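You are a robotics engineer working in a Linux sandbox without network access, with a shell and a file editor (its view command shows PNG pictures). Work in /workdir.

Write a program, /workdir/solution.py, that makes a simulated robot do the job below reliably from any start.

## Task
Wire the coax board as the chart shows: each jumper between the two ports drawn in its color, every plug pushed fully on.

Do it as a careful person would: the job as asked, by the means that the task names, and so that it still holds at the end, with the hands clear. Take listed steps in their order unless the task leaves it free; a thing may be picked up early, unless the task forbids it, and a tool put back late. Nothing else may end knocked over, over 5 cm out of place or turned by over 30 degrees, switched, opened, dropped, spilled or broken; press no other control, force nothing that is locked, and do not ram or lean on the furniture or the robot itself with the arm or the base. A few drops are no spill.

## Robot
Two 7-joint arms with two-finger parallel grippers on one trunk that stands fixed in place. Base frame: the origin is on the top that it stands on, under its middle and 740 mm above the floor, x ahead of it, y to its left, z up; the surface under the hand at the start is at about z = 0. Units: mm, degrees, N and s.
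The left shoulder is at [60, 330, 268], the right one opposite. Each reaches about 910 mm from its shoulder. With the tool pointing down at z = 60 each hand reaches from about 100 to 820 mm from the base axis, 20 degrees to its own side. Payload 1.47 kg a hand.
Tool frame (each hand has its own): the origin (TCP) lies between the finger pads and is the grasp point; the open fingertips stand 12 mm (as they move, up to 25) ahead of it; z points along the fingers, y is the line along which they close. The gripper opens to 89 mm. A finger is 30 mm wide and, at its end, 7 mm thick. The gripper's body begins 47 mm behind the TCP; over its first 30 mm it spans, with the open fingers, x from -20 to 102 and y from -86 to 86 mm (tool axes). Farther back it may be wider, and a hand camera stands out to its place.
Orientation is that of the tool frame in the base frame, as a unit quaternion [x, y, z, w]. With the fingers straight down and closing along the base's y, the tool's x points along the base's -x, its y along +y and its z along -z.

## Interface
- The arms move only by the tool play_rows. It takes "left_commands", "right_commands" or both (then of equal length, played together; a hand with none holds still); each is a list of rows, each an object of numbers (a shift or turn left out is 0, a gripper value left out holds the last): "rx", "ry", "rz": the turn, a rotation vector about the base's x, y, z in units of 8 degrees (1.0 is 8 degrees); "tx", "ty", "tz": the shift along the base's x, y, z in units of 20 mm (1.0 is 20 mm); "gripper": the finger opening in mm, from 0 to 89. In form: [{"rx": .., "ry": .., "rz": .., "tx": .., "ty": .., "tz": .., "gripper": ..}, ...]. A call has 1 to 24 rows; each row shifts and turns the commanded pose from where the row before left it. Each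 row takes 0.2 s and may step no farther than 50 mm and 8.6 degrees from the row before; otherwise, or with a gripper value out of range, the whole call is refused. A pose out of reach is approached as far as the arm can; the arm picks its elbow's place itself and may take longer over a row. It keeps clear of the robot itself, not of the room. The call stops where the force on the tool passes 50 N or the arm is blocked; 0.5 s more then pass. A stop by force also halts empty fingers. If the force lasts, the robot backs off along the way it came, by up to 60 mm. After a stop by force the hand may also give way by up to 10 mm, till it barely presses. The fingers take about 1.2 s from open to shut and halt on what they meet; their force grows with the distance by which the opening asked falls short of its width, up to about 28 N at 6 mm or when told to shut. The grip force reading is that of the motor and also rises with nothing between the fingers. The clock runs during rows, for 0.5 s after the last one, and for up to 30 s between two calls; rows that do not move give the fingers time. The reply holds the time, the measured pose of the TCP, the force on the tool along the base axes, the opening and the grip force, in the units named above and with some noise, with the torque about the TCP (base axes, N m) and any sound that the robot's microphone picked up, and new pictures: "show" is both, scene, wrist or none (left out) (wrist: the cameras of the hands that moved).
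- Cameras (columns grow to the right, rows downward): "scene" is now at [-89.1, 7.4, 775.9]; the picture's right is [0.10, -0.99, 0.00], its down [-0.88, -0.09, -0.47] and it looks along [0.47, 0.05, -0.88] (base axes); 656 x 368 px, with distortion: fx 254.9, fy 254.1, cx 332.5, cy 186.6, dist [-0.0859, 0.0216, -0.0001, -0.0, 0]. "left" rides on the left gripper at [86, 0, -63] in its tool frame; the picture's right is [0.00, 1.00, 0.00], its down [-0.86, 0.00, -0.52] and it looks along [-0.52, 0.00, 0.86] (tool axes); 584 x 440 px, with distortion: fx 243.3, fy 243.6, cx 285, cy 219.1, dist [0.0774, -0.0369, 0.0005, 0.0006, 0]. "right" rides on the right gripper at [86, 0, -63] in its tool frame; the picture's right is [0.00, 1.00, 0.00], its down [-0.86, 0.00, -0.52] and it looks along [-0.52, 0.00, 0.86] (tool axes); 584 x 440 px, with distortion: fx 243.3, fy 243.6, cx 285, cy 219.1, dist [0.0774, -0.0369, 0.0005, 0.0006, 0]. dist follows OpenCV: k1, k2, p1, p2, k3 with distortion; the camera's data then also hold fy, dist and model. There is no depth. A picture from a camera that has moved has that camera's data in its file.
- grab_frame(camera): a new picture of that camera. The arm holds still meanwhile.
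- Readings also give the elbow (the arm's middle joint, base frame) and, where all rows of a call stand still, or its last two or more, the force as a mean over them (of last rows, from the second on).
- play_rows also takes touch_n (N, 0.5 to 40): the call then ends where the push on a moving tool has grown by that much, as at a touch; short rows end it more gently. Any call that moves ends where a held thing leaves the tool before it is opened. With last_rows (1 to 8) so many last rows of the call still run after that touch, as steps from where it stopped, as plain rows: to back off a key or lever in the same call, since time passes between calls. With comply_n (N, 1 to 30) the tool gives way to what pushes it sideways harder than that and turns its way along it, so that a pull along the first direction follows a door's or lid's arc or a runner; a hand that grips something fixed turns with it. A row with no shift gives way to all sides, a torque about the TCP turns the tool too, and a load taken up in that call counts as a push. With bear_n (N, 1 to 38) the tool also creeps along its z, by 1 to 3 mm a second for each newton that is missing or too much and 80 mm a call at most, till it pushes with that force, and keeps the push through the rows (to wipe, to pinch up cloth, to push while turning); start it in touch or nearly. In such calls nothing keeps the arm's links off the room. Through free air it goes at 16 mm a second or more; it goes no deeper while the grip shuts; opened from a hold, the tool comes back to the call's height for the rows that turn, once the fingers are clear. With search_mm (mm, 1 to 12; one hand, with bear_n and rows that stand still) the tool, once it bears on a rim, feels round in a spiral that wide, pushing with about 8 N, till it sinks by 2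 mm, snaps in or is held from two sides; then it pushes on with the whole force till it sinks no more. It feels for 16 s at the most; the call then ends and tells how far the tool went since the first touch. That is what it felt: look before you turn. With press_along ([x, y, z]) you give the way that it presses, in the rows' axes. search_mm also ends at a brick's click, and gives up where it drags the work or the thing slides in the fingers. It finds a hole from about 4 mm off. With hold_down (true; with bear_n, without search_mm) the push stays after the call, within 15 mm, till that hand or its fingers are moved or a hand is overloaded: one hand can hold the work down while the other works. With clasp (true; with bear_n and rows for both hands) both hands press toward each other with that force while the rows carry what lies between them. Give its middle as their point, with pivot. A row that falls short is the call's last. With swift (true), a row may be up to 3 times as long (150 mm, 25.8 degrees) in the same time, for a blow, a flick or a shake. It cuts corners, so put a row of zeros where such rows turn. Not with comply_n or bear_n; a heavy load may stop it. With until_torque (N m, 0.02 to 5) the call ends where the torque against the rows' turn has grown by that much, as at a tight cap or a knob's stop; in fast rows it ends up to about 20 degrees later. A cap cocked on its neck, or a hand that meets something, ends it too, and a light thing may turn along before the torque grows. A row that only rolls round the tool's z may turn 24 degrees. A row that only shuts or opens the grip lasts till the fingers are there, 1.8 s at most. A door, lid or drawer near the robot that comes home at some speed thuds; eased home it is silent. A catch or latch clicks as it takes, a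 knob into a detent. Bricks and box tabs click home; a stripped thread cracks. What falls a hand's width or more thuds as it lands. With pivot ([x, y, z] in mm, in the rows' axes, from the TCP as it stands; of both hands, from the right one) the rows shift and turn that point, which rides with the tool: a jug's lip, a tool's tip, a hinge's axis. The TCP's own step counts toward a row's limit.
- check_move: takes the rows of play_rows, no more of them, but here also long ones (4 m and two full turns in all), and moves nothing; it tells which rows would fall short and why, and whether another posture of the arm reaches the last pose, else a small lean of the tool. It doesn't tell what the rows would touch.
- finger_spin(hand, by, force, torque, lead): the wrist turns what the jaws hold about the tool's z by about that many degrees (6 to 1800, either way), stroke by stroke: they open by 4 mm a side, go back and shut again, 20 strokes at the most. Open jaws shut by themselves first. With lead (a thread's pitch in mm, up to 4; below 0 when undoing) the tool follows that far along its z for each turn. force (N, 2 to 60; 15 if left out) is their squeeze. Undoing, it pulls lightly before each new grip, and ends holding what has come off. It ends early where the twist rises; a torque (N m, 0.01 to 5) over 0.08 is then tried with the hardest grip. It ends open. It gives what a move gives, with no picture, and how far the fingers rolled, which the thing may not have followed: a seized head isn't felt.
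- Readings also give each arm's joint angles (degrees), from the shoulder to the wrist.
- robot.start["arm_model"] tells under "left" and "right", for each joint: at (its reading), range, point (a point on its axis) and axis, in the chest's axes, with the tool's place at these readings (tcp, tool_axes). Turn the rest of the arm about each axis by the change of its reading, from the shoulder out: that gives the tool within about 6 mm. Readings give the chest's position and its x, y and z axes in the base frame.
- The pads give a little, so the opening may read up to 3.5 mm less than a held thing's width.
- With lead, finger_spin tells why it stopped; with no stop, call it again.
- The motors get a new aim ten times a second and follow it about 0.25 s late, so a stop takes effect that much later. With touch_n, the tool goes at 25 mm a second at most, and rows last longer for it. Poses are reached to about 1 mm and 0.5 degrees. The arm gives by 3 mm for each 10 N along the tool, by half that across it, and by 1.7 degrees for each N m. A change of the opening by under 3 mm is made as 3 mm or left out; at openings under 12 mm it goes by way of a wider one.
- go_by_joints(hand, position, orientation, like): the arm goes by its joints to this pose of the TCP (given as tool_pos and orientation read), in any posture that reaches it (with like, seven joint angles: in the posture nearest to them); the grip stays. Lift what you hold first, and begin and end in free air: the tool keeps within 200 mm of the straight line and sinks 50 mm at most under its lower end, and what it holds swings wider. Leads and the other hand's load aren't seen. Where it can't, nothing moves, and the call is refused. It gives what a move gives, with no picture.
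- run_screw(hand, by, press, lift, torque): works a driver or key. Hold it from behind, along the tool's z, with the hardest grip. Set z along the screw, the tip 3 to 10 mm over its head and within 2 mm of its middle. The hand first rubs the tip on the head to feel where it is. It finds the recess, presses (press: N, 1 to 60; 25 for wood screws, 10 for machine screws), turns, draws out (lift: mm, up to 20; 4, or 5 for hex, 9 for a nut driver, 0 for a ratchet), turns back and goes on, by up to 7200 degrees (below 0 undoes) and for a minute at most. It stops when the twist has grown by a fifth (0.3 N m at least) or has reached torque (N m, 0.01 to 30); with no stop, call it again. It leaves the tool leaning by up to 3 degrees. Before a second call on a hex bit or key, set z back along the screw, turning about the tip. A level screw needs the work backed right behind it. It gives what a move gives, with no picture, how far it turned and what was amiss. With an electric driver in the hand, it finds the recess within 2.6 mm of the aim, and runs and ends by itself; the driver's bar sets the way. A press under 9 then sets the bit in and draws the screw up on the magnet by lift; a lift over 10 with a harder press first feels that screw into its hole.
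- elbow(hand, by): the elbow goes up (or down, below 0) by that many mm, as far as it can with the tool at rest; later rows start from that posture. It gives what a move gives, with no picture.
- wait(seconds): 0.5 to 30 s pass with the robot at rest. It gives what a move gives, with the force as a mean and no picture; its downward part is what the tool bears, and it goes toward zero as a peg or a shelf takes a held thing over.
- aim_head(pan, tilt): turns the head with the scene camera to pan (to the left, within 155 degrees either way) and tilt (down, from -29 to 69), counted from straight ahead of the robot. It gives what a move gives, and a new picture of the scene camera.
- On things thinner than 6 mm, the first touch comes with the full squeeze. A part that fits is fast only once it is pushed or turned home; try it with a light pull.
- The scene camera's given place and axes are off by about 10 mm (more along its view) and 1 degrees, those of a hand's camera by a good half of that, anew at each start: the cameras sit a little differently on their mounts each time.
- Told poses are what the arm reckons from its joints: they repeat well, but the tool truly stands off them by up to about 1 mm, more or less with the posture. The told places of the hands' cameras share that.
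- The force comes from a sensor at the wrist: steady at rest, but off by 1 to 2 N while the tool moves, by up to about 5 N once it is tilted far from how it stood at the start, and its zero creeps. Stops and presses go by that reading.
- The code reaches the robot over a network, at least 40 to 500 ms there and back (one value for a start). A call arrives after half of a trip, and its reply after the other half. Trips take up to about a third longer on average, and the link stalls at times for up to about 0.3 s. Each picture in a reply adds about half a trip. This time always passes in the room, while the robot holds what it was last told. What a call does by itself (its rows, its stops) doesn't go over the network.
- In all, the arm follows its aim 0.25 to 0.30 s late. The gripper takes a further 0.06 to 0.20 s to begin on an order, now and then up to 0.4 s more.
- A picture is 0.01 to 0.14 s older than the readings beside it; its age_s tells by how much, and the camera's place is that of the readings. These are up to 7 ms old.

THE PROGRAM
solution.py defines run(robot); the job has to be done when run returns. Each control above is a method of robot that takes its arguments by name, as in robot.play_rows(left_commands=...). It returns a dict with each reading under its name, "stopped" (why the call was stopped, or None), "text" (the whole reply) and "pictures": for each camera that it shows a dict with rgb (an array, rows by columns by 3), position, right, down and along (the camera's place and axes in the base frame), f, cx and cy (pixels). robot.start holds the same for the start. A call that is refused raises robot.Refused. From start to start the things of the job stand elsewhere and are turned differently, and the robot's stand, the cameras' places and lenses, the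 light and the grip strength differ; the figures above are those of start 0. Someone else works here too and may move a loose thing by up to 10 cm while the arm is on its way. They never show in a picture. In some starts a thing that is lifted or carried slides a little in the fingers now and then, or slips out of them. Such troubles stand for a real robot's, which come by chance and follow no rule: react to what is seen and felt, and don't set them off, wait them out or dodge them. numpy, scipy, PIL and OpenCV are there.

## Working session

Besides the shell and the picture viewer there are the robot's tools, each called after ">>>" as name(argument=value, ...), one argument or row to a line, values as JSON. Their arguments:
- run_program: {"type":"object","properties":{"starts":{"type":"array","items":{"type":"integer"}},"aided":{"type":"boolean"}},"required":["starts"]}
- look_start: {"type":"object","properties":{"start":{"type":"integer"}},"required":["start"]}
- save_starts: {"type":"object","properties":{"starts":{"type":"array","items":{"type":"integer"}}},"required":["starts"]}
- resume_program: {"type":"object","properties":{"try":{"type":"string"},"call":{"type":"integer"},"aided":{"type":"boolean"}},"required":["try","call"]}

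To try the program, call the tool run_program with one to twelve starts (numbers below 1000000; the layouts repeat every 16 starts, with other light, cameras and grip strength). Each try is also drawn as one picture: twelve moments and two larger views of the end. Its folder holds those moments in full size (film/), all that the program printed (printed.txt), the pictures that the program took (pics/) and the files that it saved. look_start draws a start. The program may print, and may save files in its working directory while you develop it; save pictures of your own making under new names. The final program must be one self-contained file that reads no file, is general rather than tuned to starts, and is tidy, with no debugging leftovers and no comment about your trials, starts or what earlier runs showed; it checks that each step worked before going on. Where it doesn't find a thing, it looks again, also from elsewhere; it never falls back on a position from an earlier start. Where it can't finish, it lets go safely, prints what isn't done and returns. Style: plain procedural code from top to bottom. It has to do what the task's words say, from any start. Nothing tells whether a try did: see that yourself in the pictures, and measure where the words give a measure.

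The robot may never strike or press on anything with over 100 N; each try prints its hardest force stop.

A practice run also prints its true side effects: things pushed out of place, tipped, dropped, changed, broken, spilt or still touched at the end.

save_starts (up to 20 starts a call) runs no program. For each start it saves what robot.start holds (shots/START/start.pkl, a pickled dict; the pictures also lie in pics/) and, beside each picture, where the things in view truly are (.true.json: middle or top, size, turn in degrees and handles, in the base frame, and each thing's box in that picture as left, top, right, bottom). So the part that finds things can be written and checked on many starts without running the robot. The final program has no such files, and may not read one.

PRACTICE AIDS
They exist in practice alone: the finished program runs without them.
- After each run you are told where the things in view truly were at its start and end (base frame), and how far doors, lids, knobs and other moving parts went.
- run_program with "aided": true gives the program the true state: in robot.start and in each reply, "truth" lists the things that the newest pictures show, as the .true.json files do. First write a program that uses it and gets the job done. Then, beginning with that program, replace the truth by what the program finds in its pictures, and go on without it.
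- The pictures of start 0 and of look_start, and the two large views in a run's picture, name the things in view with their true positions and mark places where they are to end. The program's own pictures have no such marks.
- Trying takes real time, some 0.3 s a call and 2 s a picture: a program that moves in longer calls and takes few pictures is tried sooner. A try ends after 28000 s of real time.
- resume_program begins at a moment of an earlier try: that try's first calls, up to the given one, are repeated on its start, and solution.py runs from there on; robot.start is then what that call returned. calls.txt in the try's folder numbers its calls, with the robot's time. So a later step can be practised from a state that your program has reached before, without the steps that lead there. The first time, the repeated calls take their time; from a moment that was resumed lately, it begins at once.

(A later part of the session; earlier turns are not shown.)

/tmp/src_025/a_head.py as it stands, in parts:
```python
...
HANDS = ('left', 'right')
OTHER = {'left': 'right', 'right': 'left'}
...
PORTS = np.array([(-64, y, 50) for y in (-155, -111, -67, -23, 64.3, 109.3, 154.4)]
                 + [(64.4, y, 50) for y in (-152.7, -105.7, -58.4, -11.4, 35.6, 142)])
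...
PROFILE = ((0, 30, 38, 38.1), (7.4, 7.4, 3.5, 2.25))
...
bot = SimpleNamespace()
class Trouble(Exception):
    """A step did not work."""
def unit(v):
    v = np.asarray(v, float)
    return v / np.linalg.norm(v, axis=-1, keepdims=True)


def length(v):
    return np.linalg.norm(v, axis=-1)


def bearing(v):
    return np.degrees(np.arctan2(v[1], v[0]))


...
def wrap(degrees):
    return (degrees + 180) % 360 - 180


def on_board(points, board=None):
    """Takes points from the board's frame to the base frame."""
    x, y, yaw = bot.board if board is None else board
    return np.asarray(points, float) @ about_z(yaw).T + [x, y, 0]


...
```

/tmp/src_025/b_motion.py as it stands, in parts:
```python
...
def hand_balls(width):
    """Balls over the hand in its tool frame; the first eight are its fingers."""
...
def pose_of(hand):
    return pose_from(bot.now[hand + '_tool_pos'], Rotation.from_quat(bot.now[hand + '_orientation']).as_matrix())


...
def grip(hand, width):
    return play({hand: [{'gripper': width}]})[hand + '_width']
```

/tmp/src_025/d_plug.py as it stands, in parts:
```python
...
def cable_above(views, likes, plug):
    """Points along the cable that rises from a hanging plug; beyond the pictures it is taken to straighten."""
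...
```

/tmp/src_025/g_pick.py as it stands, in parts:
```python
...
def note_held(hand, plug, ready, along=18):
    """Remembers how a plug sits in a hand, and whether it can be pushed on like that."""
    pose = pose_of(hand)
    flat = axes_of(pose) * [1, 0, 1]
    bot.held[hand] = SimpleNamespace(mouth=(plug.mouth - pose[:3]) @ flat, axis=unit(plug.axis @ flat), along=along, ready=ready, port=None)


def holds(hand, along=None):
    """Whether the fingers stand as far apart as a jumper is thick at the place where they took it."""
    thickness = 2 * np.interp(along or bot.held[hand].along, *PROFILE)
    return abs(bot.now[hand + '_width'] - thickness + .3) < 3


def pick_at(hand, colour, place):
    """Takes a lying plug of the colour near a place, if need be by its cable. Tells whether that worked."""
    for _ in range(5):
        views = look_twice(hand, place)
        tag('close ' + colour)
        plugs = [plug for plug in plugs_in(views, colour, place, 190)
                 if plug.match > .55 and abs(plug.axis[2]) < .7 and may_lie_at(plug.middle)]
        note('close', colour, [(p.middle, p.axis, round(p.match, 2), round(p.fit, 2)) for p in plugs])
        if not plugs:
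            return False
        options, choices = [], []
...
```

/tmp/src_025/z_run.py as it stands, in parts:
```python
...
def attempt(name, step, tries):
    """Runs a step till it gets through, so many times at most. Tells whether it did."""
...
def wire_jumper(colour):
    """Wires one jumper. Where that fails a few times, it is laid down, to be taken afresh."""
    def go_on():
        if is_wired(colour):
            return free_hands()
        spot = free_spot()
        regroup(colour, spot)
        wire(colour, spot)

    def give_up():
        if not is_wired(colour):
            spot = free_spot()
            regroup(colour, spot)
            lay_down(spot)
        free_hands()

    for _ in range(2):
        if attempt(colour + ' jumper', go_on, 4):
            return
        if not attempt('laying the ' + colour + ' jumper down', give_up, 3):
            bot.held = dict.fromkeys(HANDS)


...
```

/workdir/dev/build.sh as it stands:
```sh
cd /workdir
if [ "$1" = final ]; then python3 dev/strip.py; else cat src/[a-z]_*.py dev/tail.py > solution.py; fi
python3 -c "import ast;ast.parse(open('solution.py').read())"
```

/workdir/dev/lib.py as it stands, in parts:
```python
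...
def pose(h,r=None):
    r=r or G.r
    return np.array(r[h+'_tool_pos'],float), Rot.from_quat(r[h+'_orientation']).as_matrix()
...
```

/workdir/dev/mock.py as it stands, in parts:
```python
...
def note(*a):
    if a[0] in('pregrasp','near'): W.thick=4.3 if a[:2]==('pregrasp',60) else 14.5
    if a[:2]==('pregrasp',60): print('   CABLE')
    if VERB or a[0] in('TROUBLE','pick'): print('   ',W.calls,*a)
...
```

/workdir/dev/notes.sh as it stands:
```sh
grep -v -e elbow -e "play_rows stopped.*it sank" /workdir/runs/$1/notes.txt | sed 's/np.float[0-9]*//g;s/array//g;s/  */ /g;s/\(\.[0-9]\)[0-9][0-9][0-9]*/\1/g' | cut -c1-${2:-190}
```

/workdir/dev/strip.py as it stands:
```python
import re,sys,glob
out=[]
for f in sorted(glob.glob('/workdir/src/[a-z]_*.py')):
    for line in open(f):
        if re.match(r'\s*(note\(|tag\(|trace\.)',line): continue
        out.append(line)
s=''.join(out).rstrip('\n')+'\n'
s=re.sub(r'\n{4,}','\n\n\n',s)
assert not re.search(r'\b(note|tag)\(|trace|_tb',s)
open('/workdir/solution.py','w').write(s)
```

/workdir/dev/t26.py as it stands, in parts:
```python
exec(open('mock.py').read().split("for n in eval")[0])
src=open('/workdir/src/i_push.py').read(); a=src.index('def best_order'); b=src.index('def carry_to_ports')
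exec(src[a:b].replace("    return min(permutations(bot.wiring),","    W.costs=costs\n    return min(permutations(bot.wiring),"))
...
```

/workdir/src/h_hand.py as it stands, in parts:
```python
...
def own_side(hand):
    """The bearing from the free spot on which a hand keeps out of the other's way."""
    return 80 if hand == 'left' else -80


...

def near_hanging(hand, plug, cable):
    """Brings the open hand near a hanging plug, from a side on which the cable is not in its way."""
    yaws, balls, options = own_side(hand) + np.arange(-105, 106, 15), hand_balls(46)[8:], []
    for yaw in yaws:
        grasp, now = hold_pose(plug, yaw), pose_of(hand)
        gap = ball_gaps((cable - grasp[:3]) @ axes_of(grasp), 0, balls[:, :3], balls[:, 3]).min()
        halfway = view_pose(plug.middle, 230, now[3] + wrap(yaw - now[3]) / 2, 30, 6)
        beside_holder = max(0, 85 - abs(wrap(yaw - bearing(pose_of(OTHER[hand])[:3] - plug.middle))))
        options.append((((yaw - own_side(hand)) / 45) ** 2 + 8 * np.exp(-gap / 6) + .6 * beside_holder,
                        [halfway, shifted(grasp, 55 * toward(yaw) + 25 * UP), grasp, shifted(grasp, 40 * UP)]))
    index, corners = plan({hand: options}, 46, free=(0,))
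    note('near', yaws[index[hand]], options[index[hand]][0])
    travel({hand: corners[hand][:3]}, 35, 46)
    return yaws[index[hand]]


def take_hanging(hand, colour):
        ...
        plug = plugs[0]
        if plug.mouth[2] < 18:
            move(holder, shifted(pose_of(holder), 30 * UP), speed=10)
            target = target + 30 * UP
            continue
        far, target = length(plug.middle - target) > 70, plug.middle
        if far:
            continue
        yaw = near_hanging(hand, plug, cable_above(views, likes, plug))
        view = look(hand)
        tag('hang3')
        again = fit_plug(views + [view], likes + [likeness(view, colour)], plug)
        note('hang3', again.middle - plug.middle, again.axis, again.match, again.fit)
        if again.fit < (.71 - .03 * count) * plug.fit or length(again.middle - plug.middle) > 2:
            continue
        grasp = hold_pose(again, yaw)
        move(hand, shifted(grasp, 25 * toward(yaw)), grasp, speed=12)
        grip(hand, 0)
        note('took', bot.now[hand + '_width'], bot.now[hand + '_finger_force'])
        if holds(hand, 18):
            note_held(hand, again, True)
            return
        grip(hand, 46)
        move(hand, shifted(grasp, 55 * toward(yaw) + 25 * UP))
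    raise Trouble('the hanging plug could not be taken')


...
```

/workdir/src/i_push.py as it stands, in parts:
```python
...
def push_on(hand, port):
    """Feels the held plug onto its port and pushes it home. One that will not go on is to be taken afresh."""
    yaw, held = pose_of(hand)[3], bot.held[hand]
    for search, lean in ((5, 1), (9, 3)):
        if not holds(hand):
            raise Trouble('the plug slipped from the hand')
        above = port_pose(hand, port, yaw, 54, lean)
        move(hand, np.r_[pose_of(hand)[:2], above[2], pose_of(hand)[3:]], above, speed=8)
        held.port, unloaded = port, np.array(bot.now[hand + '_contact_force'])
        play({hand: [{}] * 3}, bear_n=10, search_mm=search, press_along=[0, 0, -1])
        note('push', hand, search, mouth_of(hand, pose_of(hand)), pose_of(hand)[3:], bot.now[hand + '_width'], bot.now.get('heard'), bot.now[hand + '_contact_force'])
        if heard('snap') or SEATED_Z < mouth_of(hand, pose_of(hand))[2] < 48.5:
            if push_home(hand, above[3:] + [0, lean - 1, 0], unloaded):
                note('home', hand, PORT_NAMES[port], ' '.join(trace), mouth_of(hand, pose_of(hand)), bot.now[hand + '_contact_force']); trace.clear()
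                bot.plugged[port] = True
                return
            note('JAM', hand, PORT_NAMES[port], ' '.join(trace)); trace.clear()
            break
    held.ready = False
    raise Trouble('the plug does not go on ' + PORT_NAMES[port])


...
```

```bash
cd /workdir; cat src/d_plug.py src/f_survey.py; ls runs | tail -30
```

```text
# ---------------------------------------------------------------- plugs

def likeness(view, colour):
    """How much each pixel looks like a jumper of that colour, from 0 to 1."""
    rgb = blurred(view.rgb, .6)
    tint, light = tint_of(rgb) - view.white, rgb.mean(2)
    if colour == 'white':
        wood = length(tint - (.17, -.25)) < .12
        usual = np.median(light[wood]) if wood.any() else np.median(light)
        neutral = ((.27 - length(tint)) / .12).clip(0, 1) * ((light / usual - .4) / .25).clip(0, 1)
        brightest = cv2.dilate(blurred(light * neutral, 1.5), np.ones((15, 15)))
        like = neutral * ((light / (brightest + 1) - .55) / .25).clip(0, 1)
    else:
        tint, wanted = tint - (.08, -.12), np.subtract(TINTS[colour], (.08, -.12))
        turn = np.abs(wrap(np.degrees(np.arctan2(tint[..., 1], tint[..., 0])) - bearing(wanted)))
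        least, fan = {'orange': (.3, 27), 'red': (.2, 29)}.get(colour, (.15, 50))
        like = (((length(tint) - least) / (.75 * length(wanted) - least)).clip(0, 1) * ((fan - turn) / 10).clip(0, 1)
                * (rgb.max(2) / 25).clip(0, 1))
    return like.astype(np.float32)


def blobs(view, like, distance):
    """The lines of sight to patches that have the size of a plug's boot at that distance."""
    size = 4.5 * view.f / distance
    response = blurred(like, size) - blurred(like, 2.5 * size)
    tops = (response == cv2.dilate(response, np.ones((2 * int(size) + 3,) * 2))) & (response > .16)
    pixels = np.argwhere(tops)[np.argsort(-response[tops])][:40, ::-1]
    return rays(view, pixels) if len(pixels) else np.zeros((0, 3))


def plug_match(view, like, mouths, axes):
    """How well plugs with these mouths and axes (from mouth to cable) fit the picture."""
    groups = ([(s, w) for s in (14.5, 18, 23, 28) for w in (-5, 0, 5)] + [(32, -3), (32, 3), (35, 0)],
              [(s, 0) for s in (40, 43, 46, 49, 52)],
              [(s, w) for s in (13, 18, 23, 28) for w in (-10.5, 10.5)] + [(35, -8), (35, 8)],
              [(s, w) for s in (41, 43, 47, 52) for w in (-5.5, 5.5)],
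              [(s, w) for s in (-3, 3, 7) for w in (-5.5, 5.5)])
    across = unit(np.cross(axes, mouths - view.place))
    boot, cable, beside, behind, ahead = (
        np.nan_to_num(sample(view, like, mouths[:, None] + s * axes[:, None] + w * across[:, None])).mean(1)
        for s, w in (np.array(group, float).T[..., None] for group in groups))
    return .7 * boot + .3 * cable - .7 * beside - .6 * behind - .35 * ahead


def outline(view, plug):
    """Points on a plug's outline as a camera sees it, with their outward normals and weights."""
    sight = unit(view.place - plug.mouth - 20 * plug.axis)
    facing = unit(sight - sight @ plug.axis * plug.axis)
    across = np.cross(plug.axis, facing)
    s = np.tile(np.r_[13.5:29:1.5, 32:37:1.5, 41:49:1.5], 2)[:, None]
    side = np.repeat([-1, 1], len(s) // 2)[:, None]
    slope = np.where((s > 30) & (s < 38), -.49, 0)
    lift = (slope * (plug.axis @ sight) / (facing @ sight)).clip(-.9, .9)
    outward = side * np.sqrt(1 - lift ** 2) * across + lift * facing
    angle = np.radians(np.arange(40, 141, 12.5))[:, None]
    rim = np.cos(angle) * across + np.sin(angle) * facing
    rim_normal = np.cross(np.cross(plug.axis, rim), sight)
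    points = plug.mouth + np.r_[s * plug.axis + np.interp(s, *PROFILE) * outward, SLEEVE * plug.axis + 7.4 * rim]
    normals = np.r_[outward - slope * plug.axis, -rim_normal * np.sign(rim_normal @ plug.axis)[:, None]]
    lines = unit(points - view.place)
    return points, unit(normals - lines * (normals * lines).sum(1)[:, None]), np.r_[np.where(s[:, 0] > 38, .5, 1), np.ones(len(rim))]


def edges(view, like, points, normals, search):
    """How far out along each normal the plug's edge is, and how plainly it shows."""
    steps = np.arange(-search - .5, search + .6, .25)
    line = points[:, None] + steps[:, None] * normals[:, None]
    inside = np.nan_to_num(sample(view, like, line, cv2.INTER_CUBIC))
    plain = (inside[:, :len(steps) // 2].max(1) - inside[:, len(steps) // 2:].min(1)).clip(0, 1)
    if search < 2:
        rgb = np.nan_to_num(sample(view, view.rgb.astype(np.float32), line, cv2.INTER_CUBIC))
        inside = (rgb * (rgb[:, :3].mean(1) - rgb[:, -3:].mean(1))[:, None]).sum(2)
    fall = (inside[:, :-4] - inside[:, 4:]).clip(0)
    fall = (fall - .7 * fall.max(1, keepdims=True)).clip(0) + 1e-9
    return fall @ steps[2:-2] / fall.sum(1), plain


def fit_plug(views, likes, guess, holds=(), searches=(3.5, 2.5, 1.75, 1.75, 1.75)):
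    """Moves a plug till its outline lies on the edges in the pictures.

    holds are (direction, place along the axis, weight): the plug is to stay there as guessed.
    """
    plug = SimpleNamespace(mouth=guess.mouth, axis=guess.axis)
    for search in searches:
        rows, offsets, weights = [], [], []
        for k, (view, like) in enumerate(zip(views, likes)):
            points, normals, weight = outline(view, plug)
            offset, plain = edges(view, like, points, normals, search)
            fatter = np.outer(np.ones(len(points)), np.arange(len(views)) == k)
            rows.append(np.c_[normals, np.cross(points - plug.mouth, normals), fatter])
            offsets.append(offset)
            weights.append(weight * plain)
        rows, offsets, weights = map(np.concatenate, (rows, offsets, weights))
        prior, wanted = list(np.diag([.01] * 3 + [.3] * 3 + [.7] * len(views))), [0] * (6 + len(views))
        for direction, s, weight in holds:
            prior.append(weight * np.r_[direction, np.cross(s * plug.axis, direction), np.zeros(len(views))])
            wanted.append(weight * (guess.mouth + s * guess.axis - plug.mouth - s * plug.axis) @ direction)
        errors = offsets
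        for spread_mm in (2, .8, .4, .3):
            trust = weights / np.hypot(1, errors / spread_mm)
            change = np.linalg.lstsq(np.r_[rows * trust[:, None], prior], np.r_[offsets * trust, wanted], rcond=None)[0]
            errors = offsets - rows @ change
        plug.mouth, plug.axis = plug.mouth + change[:3], unit(plug.axis + np.cross(change[3:6], plug.axis))
    plug.middle = plug.mouth + 19 * plug.axis
    plug.fit = np.mean((weights > .15) & (np.abs(errors) < .6))
    plug.match = min(plug_match(view, like, plug.mouth[None], plug.axis[None])[0] for view, like in zip(views, likes))
    return plug


def best_guess(views, likes, middle, axes):
    """The plug, among these axes, that best explains a blob."""
    mouths = (middle - np.arange(12, 29, 2)[:, None, None] * axes).reshape(-1, 3)
    axes = np.tile(axes, (9, 1))
    match = np.mean([plug_match(view, like, mouths, axes) for view, like in zip(views, likes)], 0)
    return SimpleNamespace(mouth=mouths[match.argmax()], axis=axes[match.argmax()], match=match.max())


def plainest(plugs):
    """The plugs that fit well, the plainest first, and each only once."""
    kept = []
    for plug in sorted(plugs, key=lambda plug: -plug.match - plug.fit):
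        if plug.match > .35 and plug.fit > .6 and all(length(plug.middle - other.middle) > 12 for other in kept):
            kept.append(plug)
    return kept


def behind_chart(view, place):
    foot, axes = chart_frame(bot.chart)
    eye, point = (view.place - foot) @ axes, (place - foot) @ axes
    across, up, _ = eye + (point - eye) * eye[2] / (eye[2] - point[2])
    return eye[2] * point[2] < 0 and abs(across) < 215 and -5 < up < 315


def lying_plugs(view, colour):
    """The plugs of a colour that one picture shows, taken to lie on the table; the plainest first."""
    like, found = likeness(view, colour), []
    flat = np.array([about_z(yaw)[0] for yaw in range(0, 360, 10)])
    for line in blobs(view, like, view.place[2] * 1.15):
        middle = view.place + line * (7.4 - view.place[2]) / min(line[2], -1e-3)
        if line[2] > -.45 or behind_chart(view, middle):
            continue
        guess = best_guess([view], [like], middle, flat)
        if guess.match > .25:
            found.append(fit_plug([view], [like], guess, holds=((UP, 0, 9), (UP, 30, 9))))
    return plainest(found)


def plugs_in(views, colour, near, within):
    """The plugs of a colour that two or more pictures show about a place; the plainest first."""
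    likes, found = [likeness(view, colour) for view in views], []
    first, second = (blobs(views[k], likes[k], length(near - views[k].place)) for k in (0, -1))
    k = np.arange(300) + .5
    axes = np.c_[np.sin(np.arccos(1 - k / 150))[:, None] * np.c_[np.cos(2.4 * k), np.sin(2.4 * k)], 1 - k / 150]
    for a in first:
        for b in second:
            s, t = np.linalg.lstsq(np.c_[a, -b], views[-1].place - views[0].place, rcond=None)[0]
            ends = views[0].place + s * a, views[-1].place + t * b
            if min(s, t) > 60 and length(ends[0] - ends[1]) < 7 and length(ends[0] - near) < within:
                guess = best_guess(views, likes, (ends[0] + ends[1]) / 2, axes)
                if guess.match > .25:
                    found.append(fit_plug(views, likes, guess))
    return plainest(found)


def cable_above(views, likes, plug):
    """Points along the cable that rises from a hanging plug; beyond the pictures it is taken to straighten."""
    points, way = [plug.mouth + 42 * plug.axis], plug.axis
    for _ in range(14):
        ahead = points[-1] + 12 * way
        area = grid(ahead - [8, 8, 0], (.5, 0, 0), (0, .5, 0), 33, 33)
        score = blurred(np.nan_to_num(np.prod([sample(view, like, area) for view, like in zip(views, likes)], 0)), 3)
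        best = peak(score * (1 - length(area - ahead) / 25))
        way = unit(unit(area[best] - points[-1]) + .5 * way) if score[best] > .1 else unit(way + .25 * UP)
        points.append(area[best] if score[best] > .1 else ahead)
    return np.array(points)


# ---------------------------------------------------------------- getting to know the room

def park(hand):
    """Takes a hand out of the way, high up on its own side."""
    base = bot.arms[hand].points[0] * [1, 1, 0]
    headings = (60, 75, 45) if hand == 'left' else (-20, -45, 20)
    places = [base + about_z(heading) @ [330, 0, 420] for heading in headings]
    if length(pose_of(hand)[:3] - places).min() > 15:
        reach(hand, [(cost, [np.r_[place, bearing(place - base) + turn, 0, 0]])
                     for place, cost in zip(places, (0, 0, 15)) for turn in (-100, -50, 0, 50, 100)])
    raise_elbow(hand)


def withdraw(hand):
    """Opens a hand and, if it is low, draws it back and up gently. Where a cable holds it, it sinks and slips out level."""
    bot.held[hand] = None
    if bot.now[hand + '_width'] < 25:
        grip(hand, 28)
    now = pose_of(hand)
    if now[2] > 230:
        return
    ways = [(cost, now, backed(now, back)) for cost, back in ((0, 70), (8, 40), (16, 15))]
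    for turn in (0, 180, 90, -90, 0):
        options = [(cost + lower / 8, [low, out, np.r_[out[:2], max(250 - lower, out[2] + 10), out[3:]]])
                   for cost, low, out in ways for lower in (0, 60)]
        corners = plan({hand: options}, free=(2,))[1]
        try:
            return travel(corners, 20, touch_n=8)
        except Trouble:
            now = pose_of(hand)
            note('HOOKED', hand, now, bot.now[hand + '_contact_force'])
            low = np.r_[now[:2], min(now[2], 140), now[3:]]
            ways = [(cost, low, shifted(low, step * toward(now[3] + turn))) for cost, step in ((0, 80), (15, 45), (30, 0))]
    raise Trouble('the ' + hand + ' hand is caught')


def find_board():
    """Places the board to within a few mm, from a picture that a hand takes from over it."""
    score, rough = max((match_board(view_of(p)) for p in bot.now['pictures'].values()), key=lambda match: match[0])
    for hand in HANDS:
        move(hand, np.r_[pose_of(hand)[:2], 420, pose_of(hand)[3:]], speed=45)
    park('left')
    for target in ([rough[:2]] if score > .6 else []) + [(350, 150), (300, 300), (350, 0)]:
        for distance in (400, 480):
            try:
                score, board = match_board(look_at('right', np.r_[target, 30], (distance,), range(0, 360, 20), (-20, -5)))
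            except Trouble:
                continue
            note('board', score, rough, board); tag('board')
            if score > .85:
                bot.board = board
                return
    raise Trouble('the board is not to be seen')


def find_chart():
    """Places the chart. Returns the two ports of each colour, and the picture that shows them."""
    from_head = match_chart(view_of(bot.robot.start['pictures']['scene']))[1]
    aim = np.r_[on_board([180, 0, 0])[:2], bot.board[2]]
    for distance, turn, tilt in ((350, 0, 25), (350, 0, 25), (300, 0, 30), (330, 25, 15), (330, -25, 15), (430, 0, 10)):
        foot, axes = chart_frame(aim)
        yaws = bearing(axes[:, 2]) + turn + np.array([0, -12, 12])
        try:
            view = look_at('right', foot + 170 * axes[:, 1], (distance, distance - 40), yaws, (tilt, tilt - 15))
        except Trouble:
            aim = from_head
            continue
        score, chart = match_chart(view)
        wiring = read_chart(view, chart)
        note('chart', score, chart, wiring)
        if wiring:
            bot.chart = chart
            return wiring, view.picture
        aim = chart if score > .3 else from_head
    raise Trouble('the chart cannot be read')


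def calibrate(hand):
    """Finds how a hand's camera sits on its mount, and where this hand has the ports."""
    pictures, yaws = [], []
    for count, (aside, distance, tilt) in enumerate(((100, 180, -5), (0, 175, 15), (-100, 175, 5), (-80, 160, -20),
                                                     (90, 150, -20), (-100, 150, -10), (0, 200, 0))):
        free = [yaw for yaw in range(0, 360, 15) if all(abs(wrap(yaw - used)) > 75 for used in yaws[-2:])]
        try:
            view = look_at(hand, on_board([0, aside, 50]), (distance, distance + 30), free, (tilt, tilt + 15))
        except Trouble:
            continue
        pictures.append(view.picture)
        yaws.append(pose_of(hand)[3])
        if len(pictures) >= 3:
            values, agreeing = fit_camera(pictures, np.r_[bot.board, np.zeros(6)])
            if (agreeing >= 4).sum() >= 3:
                bot.board, bot.boards[hand], bot.fix[hand] = values[:3], values[:3], values[3:]
                bot.white[hand] = white_of([view_of(picture, values[3:]) for picture in pictures])
                return
    raise Trouble('the ports are not to be seen')


025_start87
025_start88
025_start90
025_start93
025_start94
025_start96
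026_start100
026_start101
026_start103
026_start105
026_start106
026_start107
026_start108
026_start109
026_start110
026_start111
026_start128
026_start99
028_start124
028_start140
028_start156
028_start172
028_start188
028_start204
028_start220
028_start236
028_start252
028_start268
028_start284
028_start300
```

```bash
cd /workdir; cat runs/0{19,25,26,28}_*/notes.txt | grep -E " picked " | awk '{print $5}' | sort -n | tr '\n' ' '; echo; cat runs/0{19,25,26,28}_*/notes.txt | grep -E " took " | awk '{print $4}' | sort -n | uniq -c | tr '\n' ' '; echo; for r in 026_start108 026_start128 026_start99; do echo == $r; sh dev/notes.sh $r 110 | grep -E "near|order|TROUBLE|ports" | head -40; done
```

```text
0.0 3.2 3.6 3.9 14.0 14.0 14.1 14.3 14.3 14.4 14.4 14.4 14.4 14.4 14.4 14.4 14.4 14.4 14.5 14.7 14.7 14.7 14.7 14.7 14.7 14.7 14.7 14.7 14.7 14.7 14.7 14.7 14.7 14.7 14.7 14.7 14.7 14.7 14.7 14.7 14.7 14.7 14.7 14.7 14.7 14.7 14.7 14.7 14.7 14.7 14.7 14.8 14.8 14.8 14.8 14.8 14.8 14.8 14.8 14.8 14.8 14.8 14.8 14.8 14.8 14.8 14.8 14.8 14.8 14.8 14.8 14.8 14.8 14.8 14.8 14.8 14.8 14.8 14.8 14.8 14.8 14.8 14.8 14.8 14.8 14.8 14.8 14.8 14.8 14.8 14.8 14.8 14.8 14.8 14.8 14.8 14.8 14.8 14.8 14.8 14.8 14.8 14.8 14.8 14.8 14.8 14.8 14.8 14.8 14.8 14.8 14.8 14.8 14.8 14.8 14.8 14.8 14.8 14.8 14.8 14.8 14.8 14.8 14.8 14.8 14.8 14.8 14.8 14.8 14.8 14.8 14.8 14.8 14.8 14.8 14.8 14.8 14.8 14.8 14.8 14.8 14.8 14.8 14.8 14.8 14.8 14.8 14.8 14.8 14.8 14.8 14.8 14.8 14.8 14.8 14.8 14.8 14.8 14.8 14.8 14.8 14.8 14.8 14.8 14.8 14.8 14.8 14.8 14.9 14.9 14.9 14.9 14.9 14.9 14.9 14.9 14.9 14.9 14.9 14.9 14.9 14.9 14.9 14.9 14.9 14.9 14.9 14.9 14.9 15.0 15.0 15.0 15.0 15.2 15.8 16.6 
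      8 0.0       1 11.6       1 11.9       2 13.4       3 13.5       9 13.6      19 13.7      13 13.9      46 14.0      29 14.1      34 14.3      73 14.4      29 14.5      28 14.7     107 14.8      14 14.9       2 15.0 
== 026_start108
[28 82s] order ['white', 'orange', 'red', 'blue', 'green']
[55 159s] near -50 1.1
[68 187s] near 65 0.2
[73 198s] ports [207.27 318.38 74.85 50. 38.01 0. ] [205.34 220.35 74.83 -50. 37.99 0. ]
[123 349s] near 50 0.7
[136 377s] near -50 0.5
[141 389s] ports [203.91 409.6 74.57 80. 37.9 0. ] [332.47 383.76 74.52 -65. 37.91 0. ]
[196 538s] near -65 0.6
[210 577s] near 50 0.5
[216 593s] ports [335.63 148.36 74.6 50. 38.02 0. ] [205.46 176.28 74.6 -50. 37.75 0. ]
[269 740s] near 65 2.5
[284 781s] near -80 0.9
[289 793s] ports [337.68 283.07 74.99 -10. 37.99 0. ] [205.72 132.04 75.02 -50. 38. 0. ]
[338 939s] near -80 2.0
[352 978s] near 65 1.7
[358 990s] ports [336.22 193.82 74.66 35. 37.92 0. ] [205.68 88.16 74.54 -50. 37.95 0. ]
== 026_start128
[29 78s] order ['white', 'red', 'blue', 'green', 'orange']
[60 157s] near -65 0.4
[72 183s] near 50 0.5
[77 194s] ports [401.8 261.37 74.27 80. 38.07 0. ] [340.04 188.03 73.77 -65. 38.21 0. ]
[122 319s] near -50 0.8
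[136 356s] near 50 0.5
[141 366s] TROUBLE red jumper the hands are in each other's way ['go_on', 'wire', 'carry_to_ports', 'plan']
[145 375s] TROUBLE red jumper the hands are in each other's way ['go_on', 'wire', 'carry_to_ports', 'plan']
[147 382s] ports [377.29 44.76 75.11 5. 38.09 0. ] [ 303.43 156.26 74.42 -110. 38.23 0. ]
[197 532s] near 5 3.1
[211 566s] near -50 1.6
[216 577s] ports [473.75 150.09 74.34 65. 37.88 0. ] [275.88 125.7 73.91 -80. 37.95 0. ]
[263 722s] near -50 9.4
[277 757s] near 20 7.1
[283 773s] ports [411.29 78.12 74.4 5. 38.09 0. ] [244.66 94.75 75.01 -80. 37.78 0. ]
[333 919s] near -65 3.6
[347 955s] near 80 1.1
[353 966s] ports [465.8 325.15 74.8 80. 37.97 0. ] [544.09 212.36 74.21 -95. 37.97 0. ]
== 026_start99
[28 89s] order ['white', 'orange', 'red', 'blue', 'green']
[53 161s] near -80 4.5
[70 197s] near 50 1.5
[75 208s] ports [256.54 319.95 73.94 65. 37.88 0. ] [255.71 220.33 74.27 -50. 37.62 0. ]
[81 251s] TROUBLE white jumper the plug does not go on amplifier OUT ['go_on', 'wire', 'push_on']
[92 279s] near 80 4.8
[97 290s] ports [255.93 318.63 74.92 65. 38.03 0. ] [256.87 221.59 74.27 -35. 37.62 0. ]
[103 335s] TROUBLE white jumper the plug does not go on amplifier OUT ['go_on', 'wire', 'push_on']
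[114 362s] near 35 5.4
[119 374s] ports [258.62 316.47 74.93 35. 37.67 0. ] [254.27 219.41 74.27 -65. 37.62 0. ]
[125 424s] TROUBLE white jumper the plug does not go on amplifier OUT ['go_on', 'wire', 'push_on']
[142 466s] near 50 0.6
[147 476s] ports [258.85 316.64 74.27 35. 38.35 0. ] [256.87 221.59 74.27 -35. 37.62 0. ]
[151 500s] TROUBLE white jumper the plug slipped from the hand ['go_on', 'wire', 'push_on']
[201 652s] near 5 9.3
[220 695s] near -35 6.6
[226 713s] ports [255.95 318.68 73.96 65. 37.93 0. ] [255.93 220.07 75.24 -50. 38.05 0. ]
[239 754s] TROUBLE white jumper the plug does not go on splitter IN ['go_on', 'wire', 'push_on']
[251 786s] near -50 1.3
[256 800s] ports [259.4 314.91 73.96 20. 37.93 0. ] [255.95 220.05 74.75 -50. 37.95 0. ]
[316 967s] near 50 0.8
[330 1002s] near -65 0.2
[335 1014s] ports [254.17 409.39 75.24 80. 37.63 0. ] [382.66 384.23 74.68 -65. 37.93 0. ]
[388 1157s] near -80 1.4
[402 1195s] near 50 0.6
[408 1208s] ports [386.53 148.48 74.93 50. 38.16 0. ] [254.22 175.59 75.14 -65. 37.85 0. ]
[463 1365s] near 50 0.8
[477 1399s] near -65 0.2
[482 1412s] ports [387.39 288.19 75.03 35. 38.04 0. ] [256.32 131.7 74.28 -50. 38.21 0. ]
[537 1562s] near 20 3.3
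[549 1588s] near -35 2.2
[554 1600s] ports [387.56 194.21 74.63 35. 38.32 0. ] [254.29 87.62 74.73 -65. 38.19 0. ]
```

```bash
cd /workdir; grep -E " picked .* (15\.[0-9]|16\.6|3\.[0-9]) " runs/0{19,25,26,28}_*/notes.txt | cut -c1-120; grep -B3 -A14 -E " picked .* 15\.8 " runs/0{19,25,26}_*/notes.txt -h | grep -v elbow | cut -c1-160
```

```text
runs/019_start70/notes.txt:[81 222s] picked 0.645862528510289 3.2 27.9
runs/019_start74/notes.txt:[393 982s] picked 1.0289828849355338 3.9 27.8
runs/025_start83/notes.txt:[44 134s] picked 0.5813156733080973 15.8 27.0
runs/025_start83/notes.txt:[338 1017s] picked 0.2591612091828779 3.6 26.4
runs/025_start88/notes.txt:[124 350s] picked 0.04146263999646038 15.2 27.7
runs/026_start107/notes.txt:[46 128s] picked 0.20669103369781539 15.0 27.6
runs/026_start107/notes.txt:[204 548s] picked 0.03570089694318668 15.0 28.1
runs/026_start107/notes.txt:[282 761s] picked -0.1673228532819948 15.0 28.2
runs/026_start107/notes.txt:[351 952s] picked -0.054602146339934876 15.0 28.2
runs/026_start99/notes.txt:[44 130s] picked 0.5251958119936262 16.6 27.9
[39 120s] close white [(array([366.61, 568.64,   7.18]), array([-0.51,  0.86,  0.04]), np.float32(0.92), np.float64(0.91)), (array([325.16, 544.39,   6.51]), ar
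[41 124s] pregrasp 18 -59.79429778027787 0 [-0.05  0.41  0.01] 0.9269705 0.9215686274509803 (np.float32(0.13296747), array([ 3.44,  2.05, -0.  ]))
[44 134s] picked 0.5813156733080973 15.8 27.0
[47 146s] play_rows stopped: None heard: thud, thud
[53 167s] hang right [ 304.45 -110.57   68.76] [319.7  -24.1  393.1   79.89  24.92   0.09] [(array([ 294.58, -103.14,   74.62]), array([ 0.02, -0.1 ,  0.99]), n
[53 167s] near -80 4.451271057128906
[55 170s] hang3 [-0.02 -0.22  0.36] [ 0.03 -0.1   0.99] -0.31194037 0.7254901960784313
[57 176s] took 14.4 27.1
[66 195s] hang left [ 304.11 -111.12   70.6 ] [ 314.9  -174.1   357.1   -80.25   25.32    0.11] [(array([ 299.58, -118.37,   80.05]), array([-0.08, -0.05,  1.  
[66 195s] near 80 13.281615257263184
[68 199s] hang3 [-0.1   0.09 -0.02] [-0.08 -0.04  1.  ] 0.68834496 0.8562091503267973
[70 204s] took 14.0 27.0
[72 208s] ports [254.78 319.55  74.26  65.    38.16   0.  ] [255.8  219.34  74.75 -50.    37.77   0.  ]
[77 219s] play_rows stopped: stopped in row 3 (left hand): it sank and bears again, or is held from two sides; the commanded pose is now the measured one heard:
[77 227s] push left 5 [252.69 313.67  44.94] [63.21 38.79 -2.28] 14.0 None [-0.2, 0.2, 1.8]
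[80 230s] play_rows stopped: None heard: snap
```

```bash
cd /workdir; cp -r src dev/src_026; python3 - <<'E'
import re
def sub(f,a,b):
    s=open(f).read(); assert s.count(a)==1,(f,a,s.count(a)); open(f,'w').write(s.replace(a,b))
g='src/g_pick.py'; h='src/h_hand.py'; i='src/i_push.py'; z='src/z_run.py'
sub(g,'''    """Takes a lying plug of the colour near a place, if need be by its cable. Tells whether that worked."""
    for _ in range(5):''','''    """Takes a lying plug of the colour near a place, if need be by its cable. Tells whether that worked."""
    for count in range(5):''')
sub(g,'''            grip(hand, 0)
            note('picked', short, bot.now[hand + '_width'], bot.now[hand + '_finger_force'])
            if holds(hand, along):
''','''            second_cable = grip(hand, 0) > 2 * np.interp(along, *PROFILE) + .6 + .2 * count
            note('picked', short, bot.now[hand + '_width'], bot.now[hand + '_finger_force'])
            if holds(hand, along) and not second_cable:
''')
sub(h,'''def near_hanging(hand, plug, cable):
    """Brings the open hand near a hanging plug, from a side on which the cable is not in its way."""
    yaws, balls, options = own_side(hand) + np.arange(-105, 106, 15), hand_balls(46)[8:], []
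''','''def side_cost(hand, colour, plug, yaw):
    """The cost of taking a hanging plug from a bearing.

    The bearing sets the twist that the cable keeps on the board. A jumper that is wired close to an arm's
    foot is taken square to the hanging cable, so that its loop curls up and does not lean on the foot.
    """
    holder = OTHER[hand]
    from_holder = wrap(yaw - bearing(pose_of(holder)[:3] - plug.middle))
    cost = sum(12 * np.exp(-(wrap(yaw - spoilt) / 35) ** 2) for spoilt in bot.spoilt[hand])
    middle = on_board(PORTS[bot.wiring[colour]]).mean(0)
    if min(length(middle[:2] - arm.points[0, :2]) for arm in bot.arms.values()) < 185:
        return cost + (wrap(from_holder + own_side(holder)) / 10) ** 2
    return cost + ((yaw - own_side(hand)) / 45) ** 2 + .6 * max(0, 85 - abs(from_holder))


def near_hanging(hand, colour, plug, cable):
    """Brings the open hand near a hanging plug, from a side on which the cable is not in its way."""
    yaws, balls, options = own_side(hand) + np.arange(-105, 106, 15), hand_balls(46)[8:], []
''')
sub(h,'''        beside_holder = max(0, 85 - abs(wrap(yaw - bearing(pose_of(OTHER[hand])[:3] - plug.middle))))
        options.append((((yaw - own_side(hand)) / 45) ** 2 + 8 * np.exp(-gap / 6) + .6 * beside_holder,
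''','''        options.append((side_cost(hand, colour, plug, yaw) + 8 * np.exp(-gap / 6),
''')
sub(h,"near_hanging(hand, plug, cable_above(views, likes, plug))","near_hanging(hand, colour, plug, cable_above(views, likes, plug))")
sub(h,"    note('near', yaws[index[hand]], options[index[hand]][0])","    note('near', yaws[index[hand]], options[index[hand]][0], bearing(pose_of(OTHER[hand])[:3] - plug.middle))")
sub(g,'''axis=unit(plug.axis @ flat), along=along, ready=ready, port=None)''','''axis=unit(plug.axis @ flat),
                                     along=along, yaw=pose[3], ready=ready, port=None)''')
sub(i,'''    held.ready = False
    raise Trouble('the plug does not go on \'''','''    held.ready = False
    bot.spoilt[hand].append(held.yaw)
    raise Trouble('the plug does not go on \'''')
sub(z,'''    for _ in range(2):
        if attempt(colour + ' jumper', go_on, 4):''','''    for _ in range(2):
        bot.spoilt = {hand: [] for hand in HANDS}
        if attempt(colour + ' jumper', go_on, 4):''')
E
for s in 124 140 156 172 188 204; do sh dev/notes.sh 028_start$s 150 | grep -E "hang |near|took" | cut -c1-125; done
```

```text
[53 154s] hang right [ 304.87 -111.84 69.63] [319.5 -25.1 393.6 79.98 25.18 -0.16] [(([ 319.64, -116.8 , 74.54]), ([-0.12, 0.
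[53 154s] near -65 5
[58 162s] took 13.9 27.6
[66 179s] hang left [ 304.33 -111.99 70.31] [ 315.4 -174.9 356.6 -79.98 25.34 0.17] [(([ 299.49, -108.61, 69.72]), ([-0.13, 0
[66 179s] near 20 0
[71 188s] took 14.8 28.0
[55 170s] hang right [ 305.95 -111.25 69.25] [321.3 -25.6 393.8 79.87 24.97 0.42] [(([ 319.64, -116.45, 72.27]), ([-0.09, -0.
[55 170s] near -65 5
[60 179s] took 14.1 28.1
[68 198s] hang left [ 307.57 -111.56 70.44] [ 318.2 -174.7 356.8 -80.39 25. -0.11] [(([ 306.71, -107.37, 69.18]), ([-0.12, 0.
[68 198s] near -10 0
[73 209s] took 14.4 27.6
[60 177s] hang right [ 304.66 -111.59 69.3 ] [319.4 -25.4 393. 80.23 25.09 0.15] [(([ 320.43, -116.88, 71.69]), ([-0.11, -0.0
[60 177s] near -20 0
[65 187s] took 13.9 27.6
[73 206s] hang left [ 303.84 -112.09 69.8 ] [ 315. -175.1 356.7 -80. 24.68 -0.22] [(([ 298.12, -102.57, 65.3 ]), ([-0.17, -0.
[73 206s] near 65 5
[78 215s] took 14.9 27.7
[54 155s] hang right [ 304.42 -112.48 69.43] [319.3 -26.7 392.4 80.02 25.2 0.35] [(([ 317.45, -119.15, 71.79]), ([-0.11, -0.0
[54 155s] near -20 0
[59 165s] took 13.6 28.1
[68 185s] hang left [ 304.63 -112.73 69.87] [ 315.4 -175.3 355.9 -80.11 25.33 -0.02] [(([ 300.29, -106.29, 64.56]), ([-0.17, 
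[68 185s] near 20 0
[73 196s] took 14.8 28.1
[55 151s] hang right [ 305.05 -111.89 69.18] [320.3 -26.1 392.6 79.81 24.87 0.16] [(([ 312.35, -113.91, 71.54]), ([-0.07, -0.
[55 151s] near -20 0
[60 161s] took 14.0 28.4
[69 180s] hang left [ 304.89 -112.05 69.13] [ 316.2 -174.7 356. -79.58 24.76 0.13] [(([ 300.99, -103.5 , 64.49]), ([-0.18, -0
[69 180s] near -10 0
[74 191s] took 14.3 27.9
[55 165s] hang right [ 305.97 -111.29 69.6 ] [320.8 -24.3 394.5 80.23 25.09 0.15] [(([ 319.3 , -116.24, 74.76]), ([-0.1 , -0.
[55 165s] near 10 0
[60 176s] took 14.7 28.3
[69 198s] hang left [ 306.26 -111.54 69.98] [ 317.2 -174.9 356.7 -80.16 24.9 0.18] [(([ 299.18, -104.21, 64.5 ]), ([-0.12, -0
[69 198s] near 20 0
[74 208s] took 13.6 28.5
```

```bash
cd /workdir; sh dev/build.sh; cat dev/mrun.sh; cd dev; timeout 550 sh mrun.sh "[12,3]" 0 2>&1 | tail -20
```

```text
# mrun.sh seeds slip
export OMP_NUM_THREADS=1 OPENBLAS_NUM_THREADS=1
WHY=1 python3 mock.py "range(0,16,2)" "$1" $2 > m0.txt 2>&1 &
WHY=1 python3 mock.py "range(1,16,2)" "$1" $2 > m1.txt 2>&1; wait
cat m0.txt m1.txt | grep -v "^[a-z]* [a-z]" | grep -v -e "^All jumpers" -e TROUBLE -e File -e "\^" -e "seated 10" | sed 's/  */ /g;s/\.//g' | cut -c1-150 | head -${3:-36}
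echo troubles; cat m0.txt m1.txt | grep TROUBLE | sed 's/.*TROUBLE [a-z]* //' | sort | uniq -c; echo ok $(cat m0.txt m1.txt | grep -c "seated 10") of $(cat m0.txt m1.txt | grep -c " seated ")
 right gaps n 77 best 80 step 29 / 30 ball 3
 CABLE
WHY there is no clear way for the arm ['pick_at', 'reach']
 left [145 88 131 180 -35 0] [ 47 -15 2 152 28 71 -147]
 right [ 370 -443 420 -120 0 0] [-20 -26 -0 110 0 96 100]
 left n 252 ok 72 miss 67 limit hits [ 11 51 1 126 13 61 94] 0 51 53 [108 56 51 460 0 0] [ 4 -99 83 160 86 101 124]
 left gaps n 21 best -200 step 85 / 87 ball 11
 128 pick left ine 391, in plan
Trouble: there is no clear way for the arm

 CABLE
WHY there is no clear way for the arm ['wire', 'carry_to_spot']
 left [154 17 30 115 -48 0] [ 38 38 34 113 -12 84 -162]
 right [ 370 -443 420 -120 0 0] [-20 -26 -0 110 0 96 100]
 left n 36 ok 0 miss 0 limit hits [ 0 0 0 0 0 0 36] 0 15 41 [205 -17 470 115 0 0] [ 24 -17 33 90 9 104 -186]
 left gaps n 13 best -440 step 44 / 99 ball 39
troubles
      1 jumper the hands are in each other's way ['go_on', 'wire', 'carry_to_ports', 'plan', 'plan']
      1 jumper there is no clear way for the arm ['go_on', 'wire', 'carry_to_spot', 'plan', 'plan']
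ok 32 of 32
```

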